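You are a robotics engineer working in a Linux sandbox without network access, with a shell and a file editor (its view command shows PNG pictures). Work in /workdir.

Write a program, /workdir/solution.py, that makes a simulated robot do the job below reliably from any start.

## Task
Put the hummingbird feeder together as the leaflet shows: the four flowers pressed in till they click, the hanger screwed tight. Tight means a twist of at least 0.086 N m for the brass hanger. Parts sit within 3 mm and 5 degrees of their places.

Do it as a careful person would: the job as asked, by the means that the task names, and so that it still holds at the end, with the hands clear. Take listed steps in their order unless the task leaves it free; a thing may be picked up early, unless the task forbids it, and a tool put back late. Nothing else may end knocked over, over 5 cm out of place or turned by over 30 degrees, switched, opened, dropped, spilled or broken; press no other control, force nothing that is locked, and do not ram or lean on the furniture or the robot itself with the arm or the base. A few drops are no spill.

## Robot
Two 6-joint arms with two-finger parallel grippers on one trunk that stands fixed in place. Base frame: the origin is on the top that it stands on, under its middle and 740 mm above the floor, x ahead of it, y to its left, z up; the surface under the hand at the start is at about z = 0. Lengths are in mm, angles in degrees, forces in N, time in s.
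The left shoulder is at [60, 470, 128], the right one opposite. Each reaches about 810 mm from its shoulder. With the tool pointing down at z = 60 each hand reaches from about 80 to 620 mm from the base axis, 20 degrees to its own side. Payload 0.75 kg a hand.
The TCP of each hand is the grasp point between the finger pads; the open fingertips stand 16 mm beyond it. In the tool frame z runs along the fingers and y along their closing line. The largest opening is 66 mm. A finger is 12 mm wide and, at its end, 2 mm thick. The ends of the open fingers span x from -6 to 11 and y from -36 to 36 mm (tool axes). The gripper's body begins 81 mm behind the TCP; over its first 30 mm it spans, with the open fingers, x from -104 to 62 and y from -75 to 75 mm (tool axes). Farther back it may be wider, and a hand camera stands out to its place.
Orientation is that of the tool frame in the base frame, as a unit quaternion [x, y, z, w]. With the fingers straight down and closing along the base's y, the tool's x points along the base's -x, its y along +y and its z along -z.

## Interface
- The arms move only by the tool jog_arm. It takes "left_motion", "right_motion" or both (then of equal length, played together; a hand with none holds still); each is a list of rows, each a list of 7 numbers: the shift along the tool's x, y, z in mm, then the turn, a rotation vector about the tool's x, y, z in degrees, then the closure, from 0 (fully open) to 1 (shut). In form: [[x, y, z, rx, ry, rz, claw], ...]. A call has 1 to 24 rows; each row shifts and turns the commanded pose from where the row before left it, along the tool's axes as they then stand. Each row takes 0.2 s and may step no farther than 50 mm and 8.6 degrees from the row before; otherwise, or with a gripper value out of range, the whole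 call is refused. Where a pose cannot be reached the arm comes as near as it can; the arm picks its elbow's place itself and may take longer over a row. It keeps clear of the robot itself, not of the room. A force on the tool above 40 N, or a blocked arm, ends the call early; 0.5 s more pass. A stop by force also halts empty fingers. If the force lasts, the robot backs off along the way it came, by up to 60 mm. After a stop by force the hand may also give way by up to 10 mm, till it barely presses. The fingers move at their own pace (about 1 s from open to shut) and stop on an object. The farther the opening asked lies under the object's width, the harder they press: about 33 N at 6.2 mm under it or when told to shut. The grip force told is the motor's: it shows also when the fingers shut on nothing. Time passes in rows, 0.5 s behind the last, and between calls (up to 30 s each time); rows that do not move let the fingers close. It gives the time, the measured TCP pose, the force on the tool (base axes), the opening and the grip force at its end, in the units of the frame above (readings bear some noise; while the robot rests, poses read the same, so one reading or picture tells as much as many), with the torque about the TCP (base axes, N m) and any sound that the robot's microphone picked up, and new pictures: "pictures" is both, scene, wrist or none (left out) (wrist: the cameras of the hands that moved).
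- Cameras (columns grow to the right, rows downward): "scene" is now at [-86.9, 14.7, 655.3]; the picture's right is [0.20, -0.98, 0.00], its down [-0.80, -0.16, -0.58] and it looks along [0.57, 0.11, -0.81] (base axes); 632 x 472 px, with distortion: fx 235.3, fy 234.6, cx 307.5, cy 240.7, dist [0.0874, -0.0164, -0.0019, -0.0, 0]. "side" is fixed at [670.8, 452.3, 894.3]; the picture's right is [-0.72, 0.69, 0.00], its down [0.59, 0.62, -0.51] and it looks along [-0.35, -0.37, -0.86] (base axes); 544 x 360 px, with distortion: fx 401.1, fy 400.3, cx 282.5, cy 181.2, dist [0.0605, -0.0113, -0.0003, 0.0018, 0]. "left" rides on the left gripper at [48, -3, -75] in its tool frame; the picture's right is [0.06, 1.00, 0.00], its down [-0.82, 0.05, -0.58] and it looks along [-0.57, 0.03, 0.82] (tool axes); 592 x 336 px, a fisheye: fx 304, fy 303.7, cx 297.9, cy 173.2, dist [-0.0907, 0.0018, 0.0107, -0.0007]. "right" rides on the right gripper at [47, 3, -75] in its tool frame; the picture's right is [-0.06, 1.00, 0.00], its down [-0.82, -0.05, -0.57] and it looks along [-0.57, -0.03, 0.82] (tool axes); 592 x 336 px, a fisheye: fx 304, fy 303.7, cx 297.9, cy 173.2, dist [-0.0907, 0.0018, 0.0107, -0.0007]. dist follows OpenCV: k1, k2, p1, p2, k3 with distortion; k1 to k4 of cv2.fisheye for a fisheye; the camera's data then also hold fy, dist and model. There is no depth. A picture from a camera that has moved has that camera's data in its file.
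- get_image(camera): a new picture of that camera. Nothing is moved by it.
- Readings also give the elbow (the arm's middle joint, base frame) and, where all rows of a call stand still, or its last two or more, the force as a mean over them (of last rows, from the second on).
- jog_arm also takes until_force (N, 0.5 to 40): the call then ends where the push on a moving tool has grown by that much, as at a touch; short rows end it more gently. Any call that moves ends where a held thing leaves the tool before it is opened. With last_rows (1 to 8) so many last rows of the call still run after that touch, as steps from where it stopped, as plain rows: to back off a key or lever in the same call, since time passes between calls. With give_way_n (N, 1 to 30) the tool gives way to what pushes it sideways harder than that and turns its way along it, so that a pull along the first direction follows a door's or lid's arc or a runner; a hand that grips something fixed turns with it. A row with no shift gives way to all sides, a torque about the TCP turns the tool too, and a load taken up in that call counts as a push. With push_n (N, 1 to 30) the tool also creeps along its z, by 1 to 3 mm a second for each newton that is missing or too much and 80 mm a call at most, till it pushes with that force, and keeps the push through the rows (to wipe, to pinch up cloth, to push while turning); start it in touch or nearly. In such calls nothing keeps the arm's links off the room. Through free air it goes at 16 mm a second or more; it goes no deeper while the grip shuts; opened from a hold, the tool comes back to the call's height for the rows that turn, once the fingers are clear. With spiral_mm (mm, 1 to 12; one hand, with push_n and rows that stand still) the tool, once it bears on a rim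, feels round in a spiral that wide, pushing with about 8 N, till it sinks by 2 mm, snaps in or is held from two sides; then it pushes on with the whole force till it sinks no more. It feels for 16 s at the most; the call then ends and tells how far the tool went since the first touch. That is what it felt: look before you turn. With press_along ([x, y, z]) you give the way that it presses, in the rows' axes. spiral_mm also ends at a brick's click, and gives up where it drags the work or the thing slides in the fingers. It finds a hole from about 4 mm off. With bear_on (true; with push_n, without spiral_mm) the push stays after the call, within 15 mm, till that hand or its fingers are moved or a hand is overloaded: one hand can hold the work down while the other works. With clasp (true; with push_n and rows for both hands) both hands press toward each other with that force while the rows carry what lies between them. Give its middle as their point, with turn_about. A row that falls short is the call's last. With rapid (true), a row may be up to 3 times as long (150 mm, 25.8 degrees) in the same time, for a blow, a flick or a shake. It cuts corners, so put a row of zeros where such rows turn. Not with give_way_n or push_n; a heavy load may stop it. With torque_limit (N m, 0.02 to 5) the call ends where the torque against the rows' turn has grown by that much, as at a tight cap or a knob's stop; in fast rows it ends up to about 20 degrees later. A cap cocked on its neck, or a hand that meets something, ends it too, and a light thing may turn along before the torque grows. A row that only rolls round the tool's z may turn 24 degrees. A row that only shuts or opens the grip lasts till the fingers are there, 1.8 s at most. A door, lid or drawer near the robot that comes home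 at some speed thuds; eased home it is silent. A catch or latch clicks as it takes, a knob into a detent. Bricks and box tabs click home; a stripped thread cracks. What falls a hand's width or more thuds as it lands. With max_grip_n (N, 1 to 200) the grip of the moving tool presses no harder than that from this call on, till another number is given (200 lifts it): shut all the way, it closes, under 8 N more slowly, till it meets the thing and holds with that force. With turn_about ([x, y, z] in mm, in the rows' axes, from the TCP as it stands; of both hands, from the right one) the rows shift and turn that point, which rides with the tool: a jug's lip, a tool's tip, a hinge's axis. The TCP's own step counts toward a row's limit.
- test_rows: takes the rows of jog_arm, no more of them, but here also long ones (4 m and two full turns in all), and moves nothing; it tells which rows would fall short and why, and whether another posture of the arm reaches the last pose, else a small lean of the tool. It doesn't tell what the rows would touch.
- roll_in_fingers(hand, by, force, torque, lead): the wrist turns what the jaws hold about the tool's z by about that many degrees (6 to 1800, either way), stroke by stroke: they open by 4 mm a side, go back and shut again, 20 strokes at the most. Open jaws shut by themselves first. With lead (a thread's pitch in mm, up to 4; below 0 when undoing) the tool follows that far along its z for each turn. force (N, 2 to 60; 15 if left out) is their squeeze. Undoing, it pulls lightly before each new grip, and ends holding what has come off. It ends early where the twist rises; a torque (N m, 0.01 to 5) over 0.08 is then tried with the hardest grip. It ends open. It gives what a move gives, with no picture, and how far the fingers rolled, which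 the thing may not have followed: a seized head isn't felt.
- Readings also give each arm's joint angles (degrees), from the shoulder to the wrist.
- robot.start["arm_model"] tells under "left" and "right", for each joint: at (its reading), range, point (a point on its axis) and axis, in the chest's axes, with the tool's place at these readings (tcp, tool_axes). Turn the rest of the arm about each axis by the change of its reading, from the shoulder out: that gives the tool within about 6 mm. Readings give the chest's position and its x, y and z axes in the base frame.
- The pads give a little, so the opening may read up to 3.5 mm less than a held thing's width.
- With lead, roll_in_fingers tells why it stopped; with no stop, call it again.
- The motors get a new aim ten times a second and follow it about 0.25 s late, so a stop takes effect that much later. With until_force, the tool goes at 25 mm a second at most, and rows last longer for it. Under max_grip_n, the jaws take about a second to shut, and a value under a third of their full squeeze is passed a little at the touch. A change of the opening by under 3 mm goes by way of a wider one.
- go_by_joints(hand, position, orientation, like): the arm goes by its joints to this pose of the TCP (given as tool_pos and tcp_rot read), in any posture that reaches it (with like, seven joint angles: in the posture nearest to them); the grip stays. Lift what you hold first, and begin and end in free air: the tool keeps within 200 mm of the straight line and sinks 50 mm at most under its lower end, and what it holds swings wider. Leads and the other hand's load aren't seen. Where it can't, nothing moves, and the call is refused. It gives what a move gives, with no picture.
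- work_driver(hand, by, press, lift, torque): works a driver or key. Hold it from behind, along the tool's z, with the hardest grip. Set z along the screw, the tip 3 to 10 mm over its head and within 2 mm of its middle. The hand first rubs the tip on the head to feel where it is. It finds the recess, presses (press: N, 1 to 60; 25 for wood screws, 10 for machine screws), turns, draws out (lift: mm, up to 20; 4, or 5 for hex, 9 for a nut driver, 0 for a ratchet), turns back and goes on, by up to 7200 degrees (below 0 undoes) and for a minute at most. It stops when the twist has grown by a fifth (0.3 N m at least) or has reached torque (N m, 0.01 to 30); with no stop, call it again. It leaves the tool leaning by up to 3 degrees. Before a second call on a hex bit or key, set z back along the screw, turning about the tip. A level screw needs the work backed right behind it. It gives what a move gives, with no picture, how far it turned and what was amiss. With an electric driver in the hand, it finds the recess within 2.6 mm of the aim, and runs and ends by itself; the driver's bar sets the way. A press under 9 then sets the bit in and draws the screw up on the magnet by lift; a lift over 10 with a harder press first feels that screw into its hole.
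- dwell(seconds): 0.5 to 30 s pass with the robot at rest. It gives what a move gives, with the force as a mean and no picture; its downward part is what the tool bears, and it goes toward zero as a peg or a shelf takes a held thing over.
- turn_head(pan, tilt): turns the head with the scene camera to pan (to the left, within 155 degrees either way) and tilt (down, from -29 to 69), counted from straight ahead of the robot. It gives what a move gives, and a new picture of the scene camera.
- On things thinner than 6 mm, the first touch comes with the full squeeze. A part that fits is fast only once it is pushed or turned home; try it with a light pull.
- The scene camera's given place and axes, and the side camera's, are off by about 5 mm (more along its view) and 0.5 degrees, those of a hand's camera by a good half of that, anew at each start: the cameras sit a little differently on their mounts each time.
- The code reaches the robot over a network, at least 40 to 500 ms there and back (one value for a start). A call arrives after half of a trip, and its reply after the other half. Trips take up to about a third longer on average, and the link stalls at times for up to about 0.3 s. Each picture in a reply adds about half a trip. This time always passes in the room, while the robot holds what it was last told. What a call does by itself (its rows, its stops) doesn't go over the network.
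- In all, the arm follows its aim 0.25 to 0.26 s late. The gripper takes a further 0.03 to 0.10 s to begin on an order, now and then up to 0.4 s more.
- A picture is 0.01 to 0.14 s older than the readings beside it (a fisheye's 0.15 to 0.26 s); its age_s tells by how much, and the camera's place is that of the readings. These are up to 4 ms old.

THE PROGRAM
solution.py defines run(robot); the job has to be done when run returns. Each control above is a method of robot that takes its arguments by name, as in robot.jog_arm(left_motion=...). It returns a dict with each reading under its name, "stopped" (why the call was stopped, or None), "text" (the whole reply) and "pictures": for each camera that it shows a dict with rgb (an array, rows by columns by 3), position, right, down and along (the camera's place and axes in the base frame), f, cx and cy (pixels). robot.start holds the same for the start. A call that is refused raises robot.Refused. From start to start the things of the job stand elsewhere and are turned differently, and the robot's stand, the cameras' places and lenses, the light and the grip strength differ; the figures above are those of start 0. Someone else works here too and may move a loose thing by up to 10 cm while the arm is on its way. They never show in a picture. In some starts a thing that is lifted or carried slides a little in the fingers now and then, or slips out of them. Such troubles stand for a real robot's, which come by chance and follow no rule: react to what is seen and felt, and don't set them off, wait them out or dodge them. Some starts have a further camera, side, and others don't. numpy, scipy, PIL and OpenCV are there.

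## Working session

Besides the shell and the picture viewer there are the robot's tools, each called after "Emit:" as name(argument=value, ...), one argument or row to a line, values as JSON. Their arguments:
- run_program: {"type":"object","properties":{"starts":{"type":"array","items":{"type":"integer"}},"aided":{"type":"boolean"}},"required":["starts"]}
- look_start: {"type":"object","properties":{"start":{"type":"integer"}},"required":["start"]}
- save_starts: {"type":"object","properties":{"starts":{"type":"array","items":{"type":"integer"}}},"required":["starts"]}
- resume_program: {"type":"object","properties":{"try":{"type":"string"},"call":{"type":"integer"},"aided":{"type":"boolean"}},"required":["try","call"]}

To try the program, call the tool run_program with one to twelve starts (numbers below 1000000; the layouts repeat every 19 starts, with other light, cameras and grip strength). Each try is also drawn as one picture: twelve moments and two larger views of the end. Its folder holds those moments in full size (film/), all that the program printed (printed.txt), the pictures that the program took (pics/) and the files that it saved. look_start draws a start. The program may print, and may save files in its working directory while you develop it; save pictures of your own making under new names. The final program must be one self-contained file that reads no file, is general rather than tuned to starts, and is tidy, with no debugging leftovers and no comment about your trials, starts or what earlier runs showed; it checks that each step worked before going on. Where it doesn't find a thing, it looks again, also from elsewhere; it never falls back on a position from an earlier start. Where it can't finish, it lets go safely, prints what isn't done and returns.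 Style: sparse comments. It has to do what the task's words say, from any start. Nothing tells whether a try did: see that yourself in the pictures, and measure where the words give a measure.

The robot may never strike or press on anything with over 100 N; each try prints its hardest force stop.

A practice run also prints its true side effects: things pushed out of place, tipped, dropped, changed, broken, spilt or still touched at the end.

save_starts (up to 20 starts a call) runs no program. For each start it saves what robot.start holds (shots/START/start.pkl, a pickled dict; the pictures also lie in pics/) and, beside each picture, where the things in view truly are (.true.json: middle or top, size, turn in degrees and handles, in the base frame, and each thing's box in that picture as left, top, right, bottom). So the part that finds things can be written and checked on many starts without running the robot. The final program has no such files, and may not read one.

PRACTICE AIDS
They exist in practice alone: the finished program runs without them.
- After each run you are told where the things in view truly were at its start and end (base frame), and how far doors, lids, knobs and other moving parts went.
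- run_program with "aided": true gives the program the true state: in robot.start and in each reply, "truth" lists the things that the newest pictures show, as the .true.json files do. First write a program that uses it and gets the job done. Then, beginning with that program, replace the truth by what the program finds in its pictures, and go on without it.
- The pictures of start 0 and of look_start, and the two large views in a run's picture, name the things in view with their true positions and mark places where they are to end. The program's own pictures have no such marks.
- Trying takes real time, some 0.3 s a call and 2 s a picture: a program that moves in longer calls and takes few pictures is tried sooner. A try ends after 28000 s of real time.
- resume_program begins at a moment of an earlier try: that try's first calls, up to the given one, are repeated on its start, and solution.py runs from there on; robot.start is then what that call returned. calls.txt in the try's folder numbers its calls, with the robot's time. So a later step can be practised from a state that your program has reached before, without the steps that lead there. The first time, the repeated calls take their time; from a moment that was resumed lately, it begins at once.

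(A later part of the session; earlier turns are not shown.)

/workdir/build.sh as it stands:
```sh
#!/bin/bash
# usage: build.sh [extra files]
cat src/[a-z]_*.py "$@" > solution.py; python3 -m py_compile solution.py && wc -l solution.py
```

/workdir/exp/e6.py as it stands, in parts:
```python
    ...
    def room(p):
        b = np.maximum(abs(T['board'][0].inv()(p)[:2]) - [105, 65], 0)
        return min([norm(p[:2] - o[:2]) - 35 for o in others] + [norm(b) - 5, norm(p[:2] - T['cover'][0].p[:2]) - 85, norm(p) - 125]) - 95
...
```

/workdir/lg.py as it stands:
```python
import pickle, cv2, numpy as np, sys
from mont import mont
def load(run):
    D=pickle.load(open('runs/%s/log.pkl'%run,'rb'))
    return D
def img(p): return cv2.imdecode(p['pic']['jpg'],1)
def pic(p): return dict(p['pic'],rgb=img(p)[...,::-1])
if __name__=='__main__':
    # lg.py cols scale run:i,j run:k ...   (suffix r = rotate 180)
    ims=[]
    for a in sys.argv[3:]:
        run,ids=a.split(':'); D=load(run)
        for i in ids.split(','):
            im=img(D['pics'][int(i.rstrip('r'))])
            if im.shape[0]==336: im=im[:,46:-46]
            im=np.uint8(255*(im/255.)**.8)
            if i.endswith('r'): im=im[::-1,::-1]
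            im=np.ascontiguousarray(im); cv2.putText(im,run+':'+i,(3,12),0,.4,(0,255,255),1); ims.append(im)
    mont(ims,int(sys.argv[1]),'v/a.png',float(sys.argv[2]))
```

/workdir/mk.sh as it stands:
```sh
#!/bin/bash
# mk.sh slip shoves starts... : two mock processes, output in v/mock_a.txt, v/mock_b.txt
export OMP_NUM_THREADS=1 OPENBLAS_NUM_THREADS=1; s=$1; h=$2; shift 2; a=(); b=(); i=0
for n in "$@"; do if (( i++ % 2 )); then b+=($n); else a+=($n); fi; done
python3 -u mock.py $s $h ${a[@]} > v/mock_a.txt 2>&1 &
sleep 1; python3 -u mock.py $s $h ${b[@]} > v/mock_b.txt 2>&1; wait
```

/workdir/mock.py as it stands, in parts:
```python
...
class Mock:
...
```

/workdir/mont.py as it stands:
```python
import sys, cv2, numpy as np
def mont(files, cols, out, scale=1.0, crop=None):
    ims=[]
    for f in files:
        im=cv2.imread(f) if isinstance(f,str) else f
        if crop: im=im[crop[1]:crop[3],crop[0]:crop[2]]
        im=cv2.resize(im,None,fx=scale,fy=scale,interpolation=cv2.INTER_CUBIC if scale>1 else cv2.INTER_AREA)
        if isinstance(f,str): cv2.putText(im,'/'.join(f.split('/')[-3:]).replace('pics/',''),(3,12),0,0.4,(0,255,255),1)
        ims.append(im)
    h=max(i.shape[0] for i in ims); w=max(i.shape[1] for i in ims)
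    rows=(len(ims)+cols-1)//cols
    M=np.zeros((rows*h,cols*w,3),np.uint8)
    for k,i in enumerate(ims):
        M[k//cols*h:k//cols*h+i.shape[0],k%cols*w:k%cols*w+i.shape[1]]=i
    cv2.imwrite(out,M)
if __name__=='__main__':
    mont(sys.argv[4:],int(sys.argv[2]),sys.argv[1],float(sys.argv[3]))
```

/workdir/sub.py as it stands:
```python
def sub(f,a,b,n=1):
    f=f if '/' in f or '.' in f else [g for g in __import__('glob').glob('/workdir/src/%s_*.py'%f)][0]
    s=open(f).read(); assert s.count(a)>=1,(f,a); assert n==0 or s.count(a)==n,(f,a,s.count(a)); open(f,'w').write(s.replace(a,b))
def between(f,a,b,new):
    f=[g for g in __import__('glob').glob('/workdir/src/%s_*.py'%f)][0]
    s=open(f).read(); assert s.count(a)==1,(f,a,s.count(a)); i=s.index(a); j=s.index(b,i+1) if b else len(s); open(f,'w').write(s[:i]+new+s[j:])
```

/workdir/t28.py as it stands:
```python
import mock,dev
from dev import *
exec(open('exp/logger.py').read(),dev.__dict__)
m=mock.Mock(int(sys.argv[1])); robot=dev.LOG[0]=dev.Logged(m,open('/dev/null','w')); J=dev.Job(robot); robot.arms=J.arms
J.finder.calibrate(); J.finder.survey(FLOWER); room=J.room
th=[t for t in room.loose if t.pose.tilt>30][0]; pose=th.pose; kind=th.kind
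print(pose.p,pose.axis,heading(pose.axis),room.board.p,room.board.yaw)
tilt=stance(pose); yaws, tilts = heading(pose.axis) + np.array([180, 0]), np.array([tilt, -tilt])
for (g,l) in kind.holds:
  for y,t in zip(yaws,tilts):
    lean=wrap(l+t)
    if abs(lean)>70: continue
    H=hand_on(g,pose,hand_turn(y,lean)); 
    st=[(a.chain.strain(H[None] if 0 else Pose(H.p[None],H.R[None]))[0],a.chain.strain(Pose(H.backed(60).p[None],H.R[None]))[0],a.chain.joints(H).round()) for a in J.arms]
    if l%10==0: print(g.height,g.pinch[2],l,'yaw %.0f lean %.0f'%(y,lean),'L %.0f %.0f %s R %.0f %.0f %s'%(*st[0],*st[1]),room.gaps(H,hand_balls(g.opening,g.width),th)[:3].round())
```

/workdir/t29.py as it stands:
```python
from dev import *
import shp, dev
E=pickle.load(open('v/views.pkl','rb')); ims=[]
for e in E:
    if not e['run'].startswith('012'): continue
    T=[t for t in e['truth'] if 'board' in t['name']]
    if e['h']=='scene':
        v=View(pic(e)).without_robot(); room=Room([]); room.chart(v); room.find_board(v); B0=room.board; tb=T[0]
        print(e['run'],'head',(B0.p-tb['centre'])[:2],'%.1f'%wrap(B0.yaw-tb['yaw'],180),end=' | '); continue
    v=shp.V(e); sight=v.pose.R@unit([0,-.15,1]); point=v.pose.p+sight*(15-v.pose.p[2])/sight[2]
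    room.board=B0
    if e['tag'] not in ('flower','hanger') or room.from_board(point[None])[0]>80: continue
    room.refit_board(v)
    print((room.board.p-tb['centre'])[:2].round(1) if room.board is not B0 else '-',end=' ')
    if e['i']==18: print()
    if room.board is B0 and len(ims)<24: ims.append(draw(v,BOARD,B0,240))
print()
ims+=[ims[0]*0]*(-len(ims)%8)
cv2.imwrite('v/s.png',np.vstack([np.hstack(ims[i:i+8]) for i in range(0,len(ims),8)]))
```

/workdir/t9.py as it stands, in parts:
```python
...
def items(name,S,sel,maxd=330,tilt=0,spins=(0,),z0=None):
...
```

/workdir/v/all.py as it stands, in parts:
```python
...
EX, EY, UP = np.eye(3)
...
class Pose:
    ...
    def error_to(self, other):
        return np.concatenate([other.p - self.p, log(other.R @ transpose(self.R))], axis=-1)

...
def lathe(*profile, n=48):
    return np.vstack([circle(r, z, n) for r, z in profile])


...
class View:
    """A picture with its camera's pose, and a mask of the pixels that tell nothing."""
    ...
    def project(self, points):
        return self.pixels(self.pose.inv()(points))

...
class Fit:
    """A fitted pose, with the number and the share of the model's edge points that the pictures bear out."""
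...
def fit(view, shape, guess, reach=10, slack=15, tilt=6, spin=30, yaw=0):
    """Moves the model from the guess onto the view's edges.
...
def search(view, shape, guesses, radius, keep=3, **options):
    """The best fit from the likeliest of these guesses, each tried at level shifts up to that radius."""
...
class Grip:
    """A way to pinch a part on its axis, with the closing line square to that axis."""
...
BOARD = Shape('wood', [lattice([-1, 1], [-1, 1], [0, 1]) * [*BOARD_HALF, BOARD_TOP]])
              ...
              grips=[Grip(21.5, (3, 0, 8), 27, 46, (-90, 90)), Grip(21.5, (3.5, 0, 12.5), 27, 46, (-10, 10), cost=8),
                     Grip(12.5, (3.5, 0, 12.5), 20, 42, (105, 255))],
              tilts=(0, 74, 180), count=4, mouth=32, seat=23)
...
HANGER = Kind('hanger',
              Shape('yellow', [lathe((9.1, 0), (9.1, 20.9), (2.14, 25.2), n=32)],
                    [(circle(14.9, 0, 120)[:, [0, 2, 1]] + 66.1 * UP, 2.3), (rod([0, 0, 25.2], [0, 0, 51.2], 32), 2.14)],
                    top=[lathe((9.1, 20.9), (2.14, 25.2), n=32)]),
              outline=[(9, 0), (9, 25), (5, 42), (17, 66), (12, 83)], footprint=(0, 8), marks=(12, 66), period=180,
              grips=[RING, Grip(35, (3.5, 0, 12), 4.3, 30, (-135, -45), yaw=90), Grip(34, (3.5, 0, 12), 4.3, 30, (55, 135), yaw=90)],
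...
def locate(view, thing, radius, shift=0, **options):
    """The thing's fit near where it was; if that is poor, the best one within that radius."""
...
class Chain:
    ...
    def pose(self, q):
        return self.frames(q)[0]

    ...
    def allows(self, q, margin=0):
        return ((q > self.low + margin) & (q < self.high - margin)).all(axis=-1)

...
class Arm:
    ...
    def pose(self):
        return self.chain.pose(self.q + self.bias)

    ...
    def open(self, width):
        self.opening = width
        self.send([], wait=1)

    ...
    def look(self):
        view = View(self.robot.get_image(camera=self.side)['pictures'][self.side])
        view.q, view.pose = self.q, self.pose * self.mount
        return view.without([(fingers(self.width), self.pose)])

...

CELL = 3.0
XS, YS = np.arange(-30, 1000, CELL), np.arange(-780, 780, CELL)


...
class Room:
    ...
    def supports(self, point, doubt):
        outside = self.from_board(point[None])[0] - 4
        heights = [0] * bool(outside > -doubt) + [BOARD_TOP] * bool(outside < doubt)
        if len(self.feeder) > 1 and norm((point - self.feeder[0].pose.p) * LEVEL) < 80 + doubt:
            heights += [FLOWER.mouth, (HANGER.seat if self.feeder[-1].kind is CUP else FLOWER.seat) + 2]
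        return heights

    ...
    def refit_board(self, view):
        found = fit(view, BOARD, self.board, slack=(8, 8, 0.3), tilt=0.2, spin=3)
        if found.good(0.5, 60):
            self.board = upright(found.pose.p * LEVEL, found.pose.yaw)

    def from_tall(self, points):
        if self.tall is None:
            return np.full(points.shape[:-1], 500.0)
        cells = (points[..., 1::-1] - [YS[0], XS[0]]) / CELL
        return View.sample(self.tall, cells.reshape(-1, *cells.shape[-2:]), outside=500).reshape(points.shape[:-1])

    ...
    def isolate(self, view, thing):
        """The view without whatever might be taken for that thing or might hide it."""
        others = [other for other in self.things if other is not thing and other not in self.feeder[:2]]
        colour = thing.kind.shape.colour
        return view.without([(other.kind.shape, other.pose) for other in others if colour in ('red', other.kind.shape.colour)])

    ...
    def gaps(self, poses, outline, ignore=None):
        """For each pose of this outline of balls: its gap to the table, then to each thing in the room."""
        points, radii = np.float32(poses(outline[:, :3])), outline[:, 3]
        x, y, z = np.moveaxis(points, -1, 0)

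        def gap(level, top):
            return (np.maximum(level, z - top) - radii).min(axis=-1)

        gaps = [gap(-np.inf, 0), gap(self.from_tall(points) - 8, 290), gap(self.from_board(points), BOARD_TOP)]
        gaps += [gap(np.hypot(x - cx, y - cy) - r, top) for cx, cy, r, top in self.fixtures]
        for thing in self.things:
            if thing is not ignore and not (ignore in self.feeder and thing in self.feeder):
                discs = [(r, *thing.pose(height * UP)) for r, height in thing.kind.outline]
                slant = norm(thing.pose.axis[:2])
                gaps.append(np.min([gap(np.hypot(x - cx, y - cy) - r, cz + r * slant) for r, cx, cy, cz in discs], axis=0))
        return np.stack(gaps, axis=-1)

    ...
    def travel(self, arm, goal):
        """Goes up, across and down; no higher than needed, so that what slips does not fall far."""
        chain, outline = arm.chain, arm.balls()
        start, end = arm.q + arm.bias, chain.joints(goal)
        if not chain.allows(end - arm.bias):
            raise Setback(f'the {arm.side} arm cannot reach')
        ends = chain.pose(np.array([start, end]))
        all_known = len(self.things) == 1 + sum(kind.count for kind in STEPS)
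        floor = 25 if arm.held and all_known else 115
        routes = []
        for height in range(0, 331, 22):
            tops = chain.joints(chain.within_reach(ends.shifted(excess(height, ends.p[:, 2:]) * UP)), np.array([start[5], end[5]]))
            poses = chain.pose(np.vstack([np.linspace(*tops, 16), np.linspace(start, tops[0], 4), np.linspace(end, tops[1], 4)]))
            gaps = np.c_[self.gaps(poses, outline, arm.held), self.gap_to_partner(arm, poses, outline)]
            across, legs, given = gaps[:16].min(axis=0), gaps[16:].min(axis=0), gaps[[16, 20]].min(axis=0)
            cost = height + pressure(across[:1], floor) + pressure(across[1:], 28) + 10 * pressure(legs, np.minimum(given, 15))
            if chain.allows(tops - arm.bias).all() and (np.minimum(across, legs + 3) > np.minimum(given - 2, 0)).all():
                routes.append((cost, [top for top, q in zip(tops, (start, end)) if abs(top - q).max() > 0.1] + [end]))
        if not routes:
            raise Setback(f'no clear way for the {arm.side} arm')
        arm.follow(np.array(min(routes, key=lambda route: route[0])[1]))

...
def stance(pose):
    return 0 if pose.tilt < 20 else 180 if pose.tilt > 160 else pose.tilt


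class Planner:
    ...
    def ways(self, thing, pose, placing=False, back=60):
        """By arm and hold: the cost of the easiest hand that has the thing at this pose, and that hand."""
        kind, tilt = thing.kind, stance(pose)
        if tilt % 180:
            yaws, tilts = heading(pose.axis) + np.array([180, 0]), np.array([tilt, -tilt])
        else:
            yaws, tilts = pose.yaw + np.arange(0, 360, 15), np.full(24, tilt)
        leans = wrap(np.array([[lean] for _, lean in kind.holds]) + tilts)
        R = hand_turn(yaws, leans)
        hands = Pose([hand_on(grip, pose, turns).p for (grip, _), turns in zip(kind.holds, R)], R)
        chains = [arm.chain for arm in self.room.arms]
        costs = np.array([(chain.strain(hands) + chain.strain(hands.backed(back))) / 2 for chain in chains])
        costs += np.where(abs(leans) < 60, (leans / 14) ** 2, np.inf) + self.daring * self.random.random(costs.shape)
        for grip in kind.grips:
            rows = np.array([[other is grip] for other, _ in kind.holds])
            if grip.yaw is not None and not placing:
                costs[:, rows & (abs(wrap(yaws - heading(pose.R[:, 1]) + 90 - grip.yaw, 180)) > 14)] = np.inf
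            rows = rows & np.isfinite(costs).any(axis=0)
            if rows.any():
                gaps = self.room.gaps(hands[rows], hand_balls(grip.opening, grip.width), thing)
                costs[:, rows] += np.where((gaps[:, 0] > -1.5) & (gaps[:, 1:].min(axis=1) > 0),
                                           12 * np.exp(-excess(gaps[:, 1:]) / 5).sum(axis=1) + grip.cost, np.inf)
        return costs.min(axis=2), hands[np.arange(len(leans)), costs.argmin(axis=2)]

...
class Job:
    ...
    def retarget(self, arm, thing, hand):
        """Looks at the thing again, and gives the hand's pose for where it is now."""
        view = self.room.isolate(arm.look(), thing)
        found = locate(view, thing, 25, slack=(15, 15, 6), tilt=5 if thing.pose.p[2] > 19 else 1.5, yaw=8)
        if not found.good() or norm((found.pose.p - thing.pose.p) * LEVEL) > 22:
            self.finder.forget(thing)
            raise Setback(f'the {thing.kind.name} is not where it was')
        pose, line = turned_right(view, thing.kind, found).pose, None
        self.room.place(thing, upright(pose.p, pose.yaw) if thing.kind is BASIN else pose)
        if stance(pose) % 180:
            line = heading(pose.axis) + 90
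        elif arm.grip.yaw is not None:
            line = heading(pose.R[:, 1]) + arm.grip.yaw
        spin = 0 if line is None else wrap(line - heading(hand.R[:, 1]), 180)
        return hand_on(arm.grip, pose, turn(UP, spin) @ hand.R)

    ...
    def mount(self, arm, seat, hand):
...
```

```bash
cd /workdir; python3 - <<'EOF'
from sub import *
sub('c',"66.1 * UP, 2.3)","66.1 * UP, 2.43)")
sub('c',"top=[lathe((9.1, 20.9), (2.14, 25.2), n=32)]","top=[lathe((9.4, 20.9), (2.14, 25.2), n=32)]")
sub('c',"Grip(12.5, (3.5, 0, 12.5), 20, 42, (105, 255))","Grip(12.5, (3.5, 0, 12.5), 20, 36, (105, 255))")
sub('g','''        view = self.room.isolate(arm.look(), thing)
        found = locate(view, thing, 25, slack=(15, 15, 6), tilt=5 if thing.pose.p[2] > 19 else 1.5, yaw=8)
''','''        view, z = self.room.isolate(arm.look(), thing), thing.pose.p[2]
        heights = self.room.supports(thing.pose.p, 15) if thing.kind is HANGER and not stance(thing.pose) else []
        fits = [locate(view, thing, 25, (height - z) * UP, slack=(15, 15, 6), tilt=5 if z > 19 else 1.5, yaw=8)
                for height in [height for height in heights if abs(height - z) < 20] or [z]]
        found = max(fits, key=lambda found: found.share)
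''')
sub('e','''        found = fit(view, BOARD, self.board, slack=(8, 8, 0.3), tilt=0.2, spin=3)
''','''        options = dict(slack=(8, 8, 0.3), tilt=0.2, spin=2)
        found = max(fit(view, BOARD, self.board, **options), search(view, BOARD, [self.board], 20, **options), key=Fit.merit)
''')
sub('e','''gap(self.from_tall(points) - 8, 290)''','''gap(self.from_tall(points - LEANING * z[..., None] * EX) - 8, 290)''')
sub('e','''CELL = 3.0
''','''CELL = 3.0
LEANING = 0.3   # the leaflet leans back by more than this
''')
sub('e','''        if not chain.allows(end - arm.bias):''','''        if not chain.allows(end - arm.bias, 1.5):''')
sub('e','''chain.allows(tops - arm.bias).all()''','''chain.allows(tops[1] - arm.bias, 1.5) and chain.allows(tops[0] - arm.bias, 1.5)''')
sub('f','''(gaps[:, 1:].min(axis=1) > 0),''','''(gaps[:, 1:].min(axis=1) > -self.daring / 3),''')
EOF
python3 t29.py | sed 's/012_/\n/g' | grep .; python3 t28.py 15 | grep -v "L inf inf.*R inf inf"
```

```text
start19 head [-0.4   4.54] 0.4 | [-6.8  0.7] [-6.8  0.9] - - [-5.2  0.9] [-5.4  1.5] [-6.   1.8] [-6.1  2. ] 
start21 head [6.72 0.24] -0.3 | [4.3 1.3] [ 2.3 -1.9] [3.8 0.3] [3.6 0.7] [3.6 1.1] [4.3 1.8] [4.5 5.5] [3.2 3.5] 
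start22 head [ 2.78 -5.08] 0.4 | [-2.4 -0.2] [-3.9  1.7] [ 0.5 -0.4] [-0.3  0.6] 
start23 head [7.12 0.7 ] 0.5 | [3.  6.3] [2.9 5.3] [2.2 3.8] - [3.7 8.5] [3.8 4.2] 
start24 head [12.16  7.83] -0.4 | [3.7 2.3] [4.2 2.5] [5.5 0.8] [5.  0.5] [4.1 0.8] [4.3 0.5] [3.9 0.4] 
start26 head [  6.03 -13.08] -0.3 | [-1.1 -1.1] [-1.3 -1.1] [-0.4 -1.3] [-0.5 -1. ] 
start29 head [-3.14 -3.85] -0.1 | [-2.6 -1.3] [-2.3 -1.2] [-0.3 -1.5] [-0.5 -0.8] [-0.3 -1.4] [-0.4 -1. ] [-2.8  5.1] [-2.4  3.6] 
start31 head [-11.99  -3.06] 0.3 | [ 0.4 -1.8] [ 0.2 -1.5] [ 2.1 -1.9] [ 2.4 -2.1] [-0.3 -2.9] [-0.6 -2.7] 
start32 head [ 0.07 -4.64] -0.0 | [3.3 2. ] [3.6 1.7] [1.5 4.3] [2.6 4.2] [6.2 7.1] 
start34 head [7.87 7.4 ] -0.2 | [-4.4  3.4] [-4.7  3.2] [-2.9  2.8] 
start35 head [-14.   8.] 0.0 | [ 2.8 -1.3] - [ 3.4 -0.8] [ 2.7 -0.8] 
start37 head [  5.75 -10.92] 0.3 | [2.2 1.8] [2.4 0.6] [2.6 0.8] [5.  1.7] [4.5 0.4] [4.7 0.1] [4.5 0.3] 
[547.1  -37.35   8.35] [ 0.64 -0.72  0.29] -48.39363294266336 [ 472.4 -120.1    0. ] 95.67052682452328
12.5 12.5 110 yaw -48 lean 37 L inf 0 [-46.  62.  35.  -2.  47.   4.] R inf inf [ 51.  74.  11. -37. 100.  95.] [  6. -14.  -0.]
12.5 12.5 120 yaw -48 lean 47 L 3 4 [-46.  54.  54.  -5.  25.   6.] R inf inf [ 54.  76.  11. -47. 101.  96.] [  6. -11.  -1.]
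```

```bash
cd /workdir; python3 - <<'EOF'
from dev import *
from scipy.optimize import least_squares
st=pickle.load(open('shots/15/start.pkl','rb')); v=View(st['pictures']['scene']); s=760/472
for uv,z in (((415,83),265),((660,120),265),((407,260),0),((610,305),0)):
    r=least_squares(lambda p:v.project([[*p,z]])[0]-np.array(uv)/s,[600,200]); print(z,r.x)
EOF
```

```text
265 [732.5  432.69]
265 [734.95  10.22]
0 [585.41 432.5 ]
0 [586.21   4.94]
```

```bash
cd /workdir; sed -i 's/^LEANING = 0.3 /LEANING = 0.45 /' src/e_room.py; ./build.sh exp/logger.py && time ./mk.sh 0 0 15 3 10 13 2 16 18 12 7 8; cat v/mock_a.txt v/mock_b.txt | grep -v "grasp\|Fitted the [fca]" | cut -c1-150; grep "grasp.*flower" v/mock_a.txt | head -8
```

```text
1852 solution.py
== start 15
   put basin tilt 1 low -0.4 [209.73  26.19   0.  ]
   put basin tilt 1 low -0.3 [220.53  -4.9    0.  ]
Setback: no way to handle the flower
   TOUCH 114 left board -2.9 [548.1  -42.93  20.58] None
   put flower tilt 100 low 0.1 [369.56 157.88   0.  ]
Fitted the hanger, 0.2 mm from its place.
The feeder is put together.
== end 15 on 8 turned 1631 clock 695 calls 309 pics 133 real 50 bias err 0.43
== start 10
   put basin tilt 1 low -0.2 [ 177.54 -120.17    0.  ]
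   put flower tilt 99 low 0.2 [309.51  96.88   0.  ]
   put basin tilt 0 low -0.0 [219.04  -0.21   0.  ]
Fitted the hanger, 0.3 mm from its place.
The feeder is put together.
== end 10 on 8 turned 1628 clock 698 calls 308 pics 134 real 52 bias err 0.71
== start 2
   put basin tilt 0 low 0.5 [219.43  31.13   0.  ]
   put basin tilt 0 low 0.2 [220.57   9.18   0.  ]
   put flower tilt 101 low 0.2 [451.22  20.31   0.  ]
   TOUCH 266 right hanger -14.2 [220.3   10.71 138.09] None
Setback: the hanger is not properly gripped
Fitted the hanger, 0.8 mm from its place.
The feeder is put together.
== end 2 on 8 turned 1626 clock 709 calls 315 pics 140 real 49 bias err 0.39
== start 18
   put basin tilt 0 low -0.3 [223.36  -1.87   0.  ]
Setback: no clear way for the left arm
Fitted the hanger, 0.2 mm from its place.
The feeder is put together.
== end 18 on 8 turned 1632 clock 618 calls 272 pics 121 real 33 bias err 0.72
== start 7
   put basin tilt 1 low -0.2 [222.56  10.16   0.  ]
   TOUCH 191 right hanger -16.3 [222.85   9.75 130.95] None
Setback: the hanger is not properly gripped
Fitted the hanger, 0.5 mm from its place.
The feeder is put together.
== end 7 on 8 turned 1647 clock 639 calls 286 pics 119 real 34 bias err 0.57
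== start 3
   put basin tilt 0 low 0.1 [272.74 -90.19   0.  ]
   put basin tilt 0 low -0.1 [219.19 -30.25   0.  ]
Fitted the hanger, 0.2 mm from its place.
The feeder is put together.
== end 3 on 8 turned 1627 clock 675 calls 306 pics 126 real 41 bias err 0.83
== start 13
   TOUCH 25 left basin -4.0 [317.28 132.39  70.89] None
Setback: the basin is not properly gripped
   put basin tilt 0 low 1.3 [216.21  11.87   0.  ]
   TOUCH 48 left cover -12.4 [498.51 414.89  31.64] None
Setback: the cover is not properly gripped
   TOUCH 57 left cover -12.3 [497.69 410.94  31.75] None
Setback: the cover is not properly gripped
Setback: the flower is not where it was
   TOUCH 192 right hanger -12.9 [ 412.47 -320.92   66.24] None
Setback: the hanger is not properly gripped
   TOUCH 201 right hanger -12.4 [ 411.97 -321.02   66.33] None
Setback: the hanger is not properly gripped
   TOUCH 210 right hanger -12.1 [ 411.56 -321.31   66.55] None
Setback: the hanger is not properly gripped
   TOUCH 219 right hanger -12.4 [ 411.86 -321.14   66.1 ] None
Setback: the hanger is not properly gripped
   TOUCH 220 right hanger -12.6 [ 412.36 -320.44   66.61] None
   TOUCH 263 right hanger -13.4 [215.05  13.94 141.03] None
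Setback: the hanger is not properly gripped
   TOUCH 288 right hanger -13.0 [214.85  14.25 139.45] None
Setback: the hanger is not properly gripped
   TOUCH 321 right hanger -12.4 [215.2   15.08 138.86] None
Setback: the hanger is not properly gripped
   TOUCH 331 right hanger -12.6 [215.46  14.97 138.06] None
Setback: the hanger is not properly gripped
Not done: hanger
== end 13 on 8 turned 944 clock 757 calls 336 pics 159 real 57 bias err 0.91
== start 16
   put basin tilt 0 low 0.0 [226.08   3.25   0.  ]
   TOUCH 166 right table -11.6 [ 200.55 -263.61   18.91] hanger
   TOUCH 170 right table -10.3 [405.56 -41.22  19.99] hanger
   put hanger tilt 96 low 0.1 [407.79 -36.31   0.  ]
   TOUCH 181 left table -11.6 [405.47 -37.04  19.17] hanger
   put hanger tilt 1 low 0.6 [248.63 241.02   0.  ]
Fitted the hanger, 0.5 mm from its place.
The feeder is put together.
== end 16 on 8 turned 1649 clock 695 calls 312 pics 137 real 45 bias err 0.44
== start 12
   put basin tilt 0 low 0.0 [220.18  28.46   0.  ]
Fitted the hanger, 0.2 mm from its place.
The feeder is put together.
== end 12 on 8 turned 1634 clock 620 calls 275 pics 122 real 34 bias err 0.24
== start 8
   put basin tilt 1 low -0.6 [233.79   6.44   0.  ]
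Fitted the hanger, 0.2 mm from its place.
The feeder is put together.
== end 8 on 8 turned 1631 clock 613 calls 270 pics 119 real 35 bias err 0.6
   grasp right flower [ 2.28  2.07 -1.4 ] lean 0 world 0 q [ 60.  32.  81.  -3.  65. -80.]
   grasp right flower [ 2.53  1.69 -0.71] lean -0 world 0 q [ 59.   3. 127.  -3.  49. -12.]
   grasp left flower [-0.69  2.06  0.59] lean 116 world 42 q [-45.  58.  46.  -0.  33.   1.]
   grasp left flower [-0.99  2.02  0.92] lean -35 world 39 q [-28.  39.  81. -32.  84. 131.]
   grasp right flower [ 2.6   0.7  -1.25] lean -0 world 0 q [ 22.  21. 101.  -3.  57.  -4.]
   grasp left flower [1.98 2.91 1.28] lean 106 world 32 q [-66.  34.  87.  -3.  28.   3.]
   grasp right flower [0.46 2.   0.29] lean -0 world 0 q [63. 33. 81.  3. 67. 23.]
   grasp right flower [-0.32  1.32 -0.34] lean -40 world 34 q [ 56.  50.  57.  38.  61. -74.]
real	3m39.633s
user	6m52.761s
sys	0m6.524s
```

```bash
cd /workdir; head -75 v/m13/notes.txt | cut -c1-170 | grep -v "travel"; python3 - <<'EOF'
import mock
from dev import *
m=mock.Mock(13)
for h,a in m.A.items(): print(h,a.bias,(a.cam.p-a.mount.p),np.degrees(a.mount.error_to(a.cam)[3:]))
EOF
```

```text
[0 0s p-1] advance cover
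[0 0s p-1]  calibrate
[5 10s p0]   find_fingers -> left [0. 0. 0.]
[6 10s p1]   find_fingers -> right [0. 0. 0.]
[6 10s p1]   survey None ((basin))
[7 12s p2]    find_board -> board <361.4 -179.5 0.0 y90 t0.0>
[7 12s p2]    inspect [306. 138.  12.] (basin)
[9 15s p3]     recognise -> [315. 117.  12.] (p3 basin fit<312.0 119.5 3.6 y22 t0.8> 0.94/186)
[9 15s p3]      solve -> 0.02
[9 15s p3]     register -> basin<310.4 123.0 0.0 y22 t0.0>  [-0.   0.  -0.   0.3  0.7  0.1] [0. 0. 0. 0. 0. 0.]
[13 21s p5]   locate -> p4 basin fit<310.6 122.6 -0.3 y22 t0.2> 0.96/223
[13 21s p5]   locate -> p5 basin fit<313.5 143.9 12.9 y20 t2.9> 0.94/191
[13 21s p5]    solve -> 2.72
[13 21s p5]   register -> basin<316.5 132.6 0.0 y23 t0.0>  [ 1.4 -0.8  0.3  0.5  1.5  0.1] [-0.8  0.   1.3 -1.3 -0.2 -3.7]
[17 26s p7]   locate -> p6 basin fit<315.5 135.8 -3.1 y24 t0.6> 0.95/215
[17 26s p7]   locate -> p7 basin fit<319.8 131.7 0.8 y23 t0.6> 0.95/229
[17 26s p7]    solve -> 1.77
[17 26s p7]   register -> basin<315.9 135.6 0.0 y23 t0.0>  [ 2.  -1.3  0.5 -0.   1.8  1. ] [-0.6  0.2  1.7 -1.1 -1.2 -3.6]
[21 33s p9]   locate -> p8 basin fit<315.6 135.7 -0.6 y23 t0.3> 0.98/235
[21 33s p9]   locate -> p9 basin fit<314.8 138.2 0.8 y23 t0.3> 0.97/242
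[21 33s p9]    solve -> 3.63
[21 33s p9]   register -> basin<317.1 137.2 0.0 y23 t0.0>  [ 2.2 -1.4  0.6  0.   1.8  1. ] [-0.7  0.4  1.4 -1.3 -1.3 -3.9]
[21 33s p9]  survey cover
[24 41s p10]   inspect [477. 405.  12.] (cover)
[26 43s p11]    recognise -> [489. 417.  12.] (p11 cover fit<495.8 416.3 -1.8 y80 t0.1> 1.00/219)
[26 43s p11]     solve -> 3.44
[26 43s p11]    register -> cover<494.7 416.3 0.0 y80 t0.0>  [ 2.2 -1.7  0.8  0.   1.7  0.9] [-0.7  0.4  1.4 -1.3 -1.2 -3.9]
[26 43s p11]   inspect [204. 309.  14.] (ant guard cup)
[28 47s p12]    recognise -> [213. 306.  14.] (p12 ant guard cup fit<213.6 308.2 0.6 y3 t0.3> 1.00/130)
[28 47s p12]    register -> cup<213.6 308.2 0.6 y3 t0.3> 
[28 47s p12]   inspect [ 246. -243.   12.] (flower hanger)
[30 50s p13]    recognise -> [ 258. -234.   12.] (p13 flower fit<252.1 -240.9 1.2 y-22 t0.5> 1.00/52)
[30 50s p13]    register -> flower<252.1 -240.9 1.2 y-22 t0.5> 
[30 50s p13]    recognise -> [ 303. -318.   12.] (p13 flower fit<299.8 -327.7 8.2 y132 t74.8> 1.00/30)
[30 50s p13]    register -> flower<299.8 -327.7 8.2 y132 t74.8> 
[30 50s p13]   inspect [ 399. -318.   12.] (flower hanger)
[32 52s p14]    recognise -> [ 411. -324.   12.] (p14 hanger fit<410.0 -322.2 0.1 y164 t0.3> 1.00/106)
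[32 52s p14]    register -> hanger<410.0 -322.2 0.1 y164 t0.3> 
[32 52s p14]   inspect [513. -51.  12.] (flower hanger)
[34 55s p15]    recognise -> [522. -51.  16.] (p15 flower fit<519.7 -51.9 1.1 y69 t0.4> 1.00/51)
[34 55s p15]    register -> flower<519.7 -51.9 1.1 y69 t0.4> 
[34 55s p15]    recognise -> [531.  54.  16.] (p15 flower fit<534.6 59.1 10.0 y-0 t77.4> 0.97/30)
[34 55s p15]    register -> flower<534.6 59.1 10.0 y-0 t77.4> 
[34 55s p15]  basin_spot -> [220.  10.   0.] 0.84 154.26
[34 55s p15]  basin_spot -> [220.  10.   0.] 0.84 154.26
[34 55s p15]  plan -> 0 (grip63 0) <220.0 10.0 0.0 y0 t0.0> <220.8 7.1 71.0 y105 t180.0> True
[34 55s p15]  reach_for left basin<317.1 137.2 0.0 y23 t0.0> grip63 <319.0 134.8 71.0 y128 t180.0>
[37 62s p16]   locate -> p16 basin fit<317.2 136.6 -2.9 y23 t0.1> 1.00/265
[38 65s p16]   line -> left <319.1 134.3 90.1 y128 t180.0> err [-0.2  0.1  0.2  0.1  0.1  0.1] F [0 0 0]
[39 65s p17]   locate -> p17 basin fit<317.1 137.0 -2.9 y23 t0.0> 1.00/284
[40 67s p17]   line -> left <319.0 134.7 68.1 y128 t180.0> err [ 0.6 -0.4  0.1 -0.1 -0.2  0.2] F [0 0 0]
[41 67s p18]   locate -> p18 basin fit<317.1 137.1 -2.8 y23 t0.0> 1.00/215
[41 67s p18]  close_on left basin<317.1 137.1 -2.8 y23 t0.0>
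[42 69s p18]   open -> left 0 0
[42 69s p18]   SETBACK the basin is not properly gripped
[42 69s p18] recover left
[42 69s p18]  let_go left
left [ 1.75 -1.97  0.61  0.17  2.11  0.77] [ 2.74  0.05 -0.77] [ 0.1   0.07 -0.06]
right [-0.24  0.46  0.45 -1.19 -0.59 -3.61] [ 2.52 -0.34  2.01] [0.07 0.33 0.26]
```

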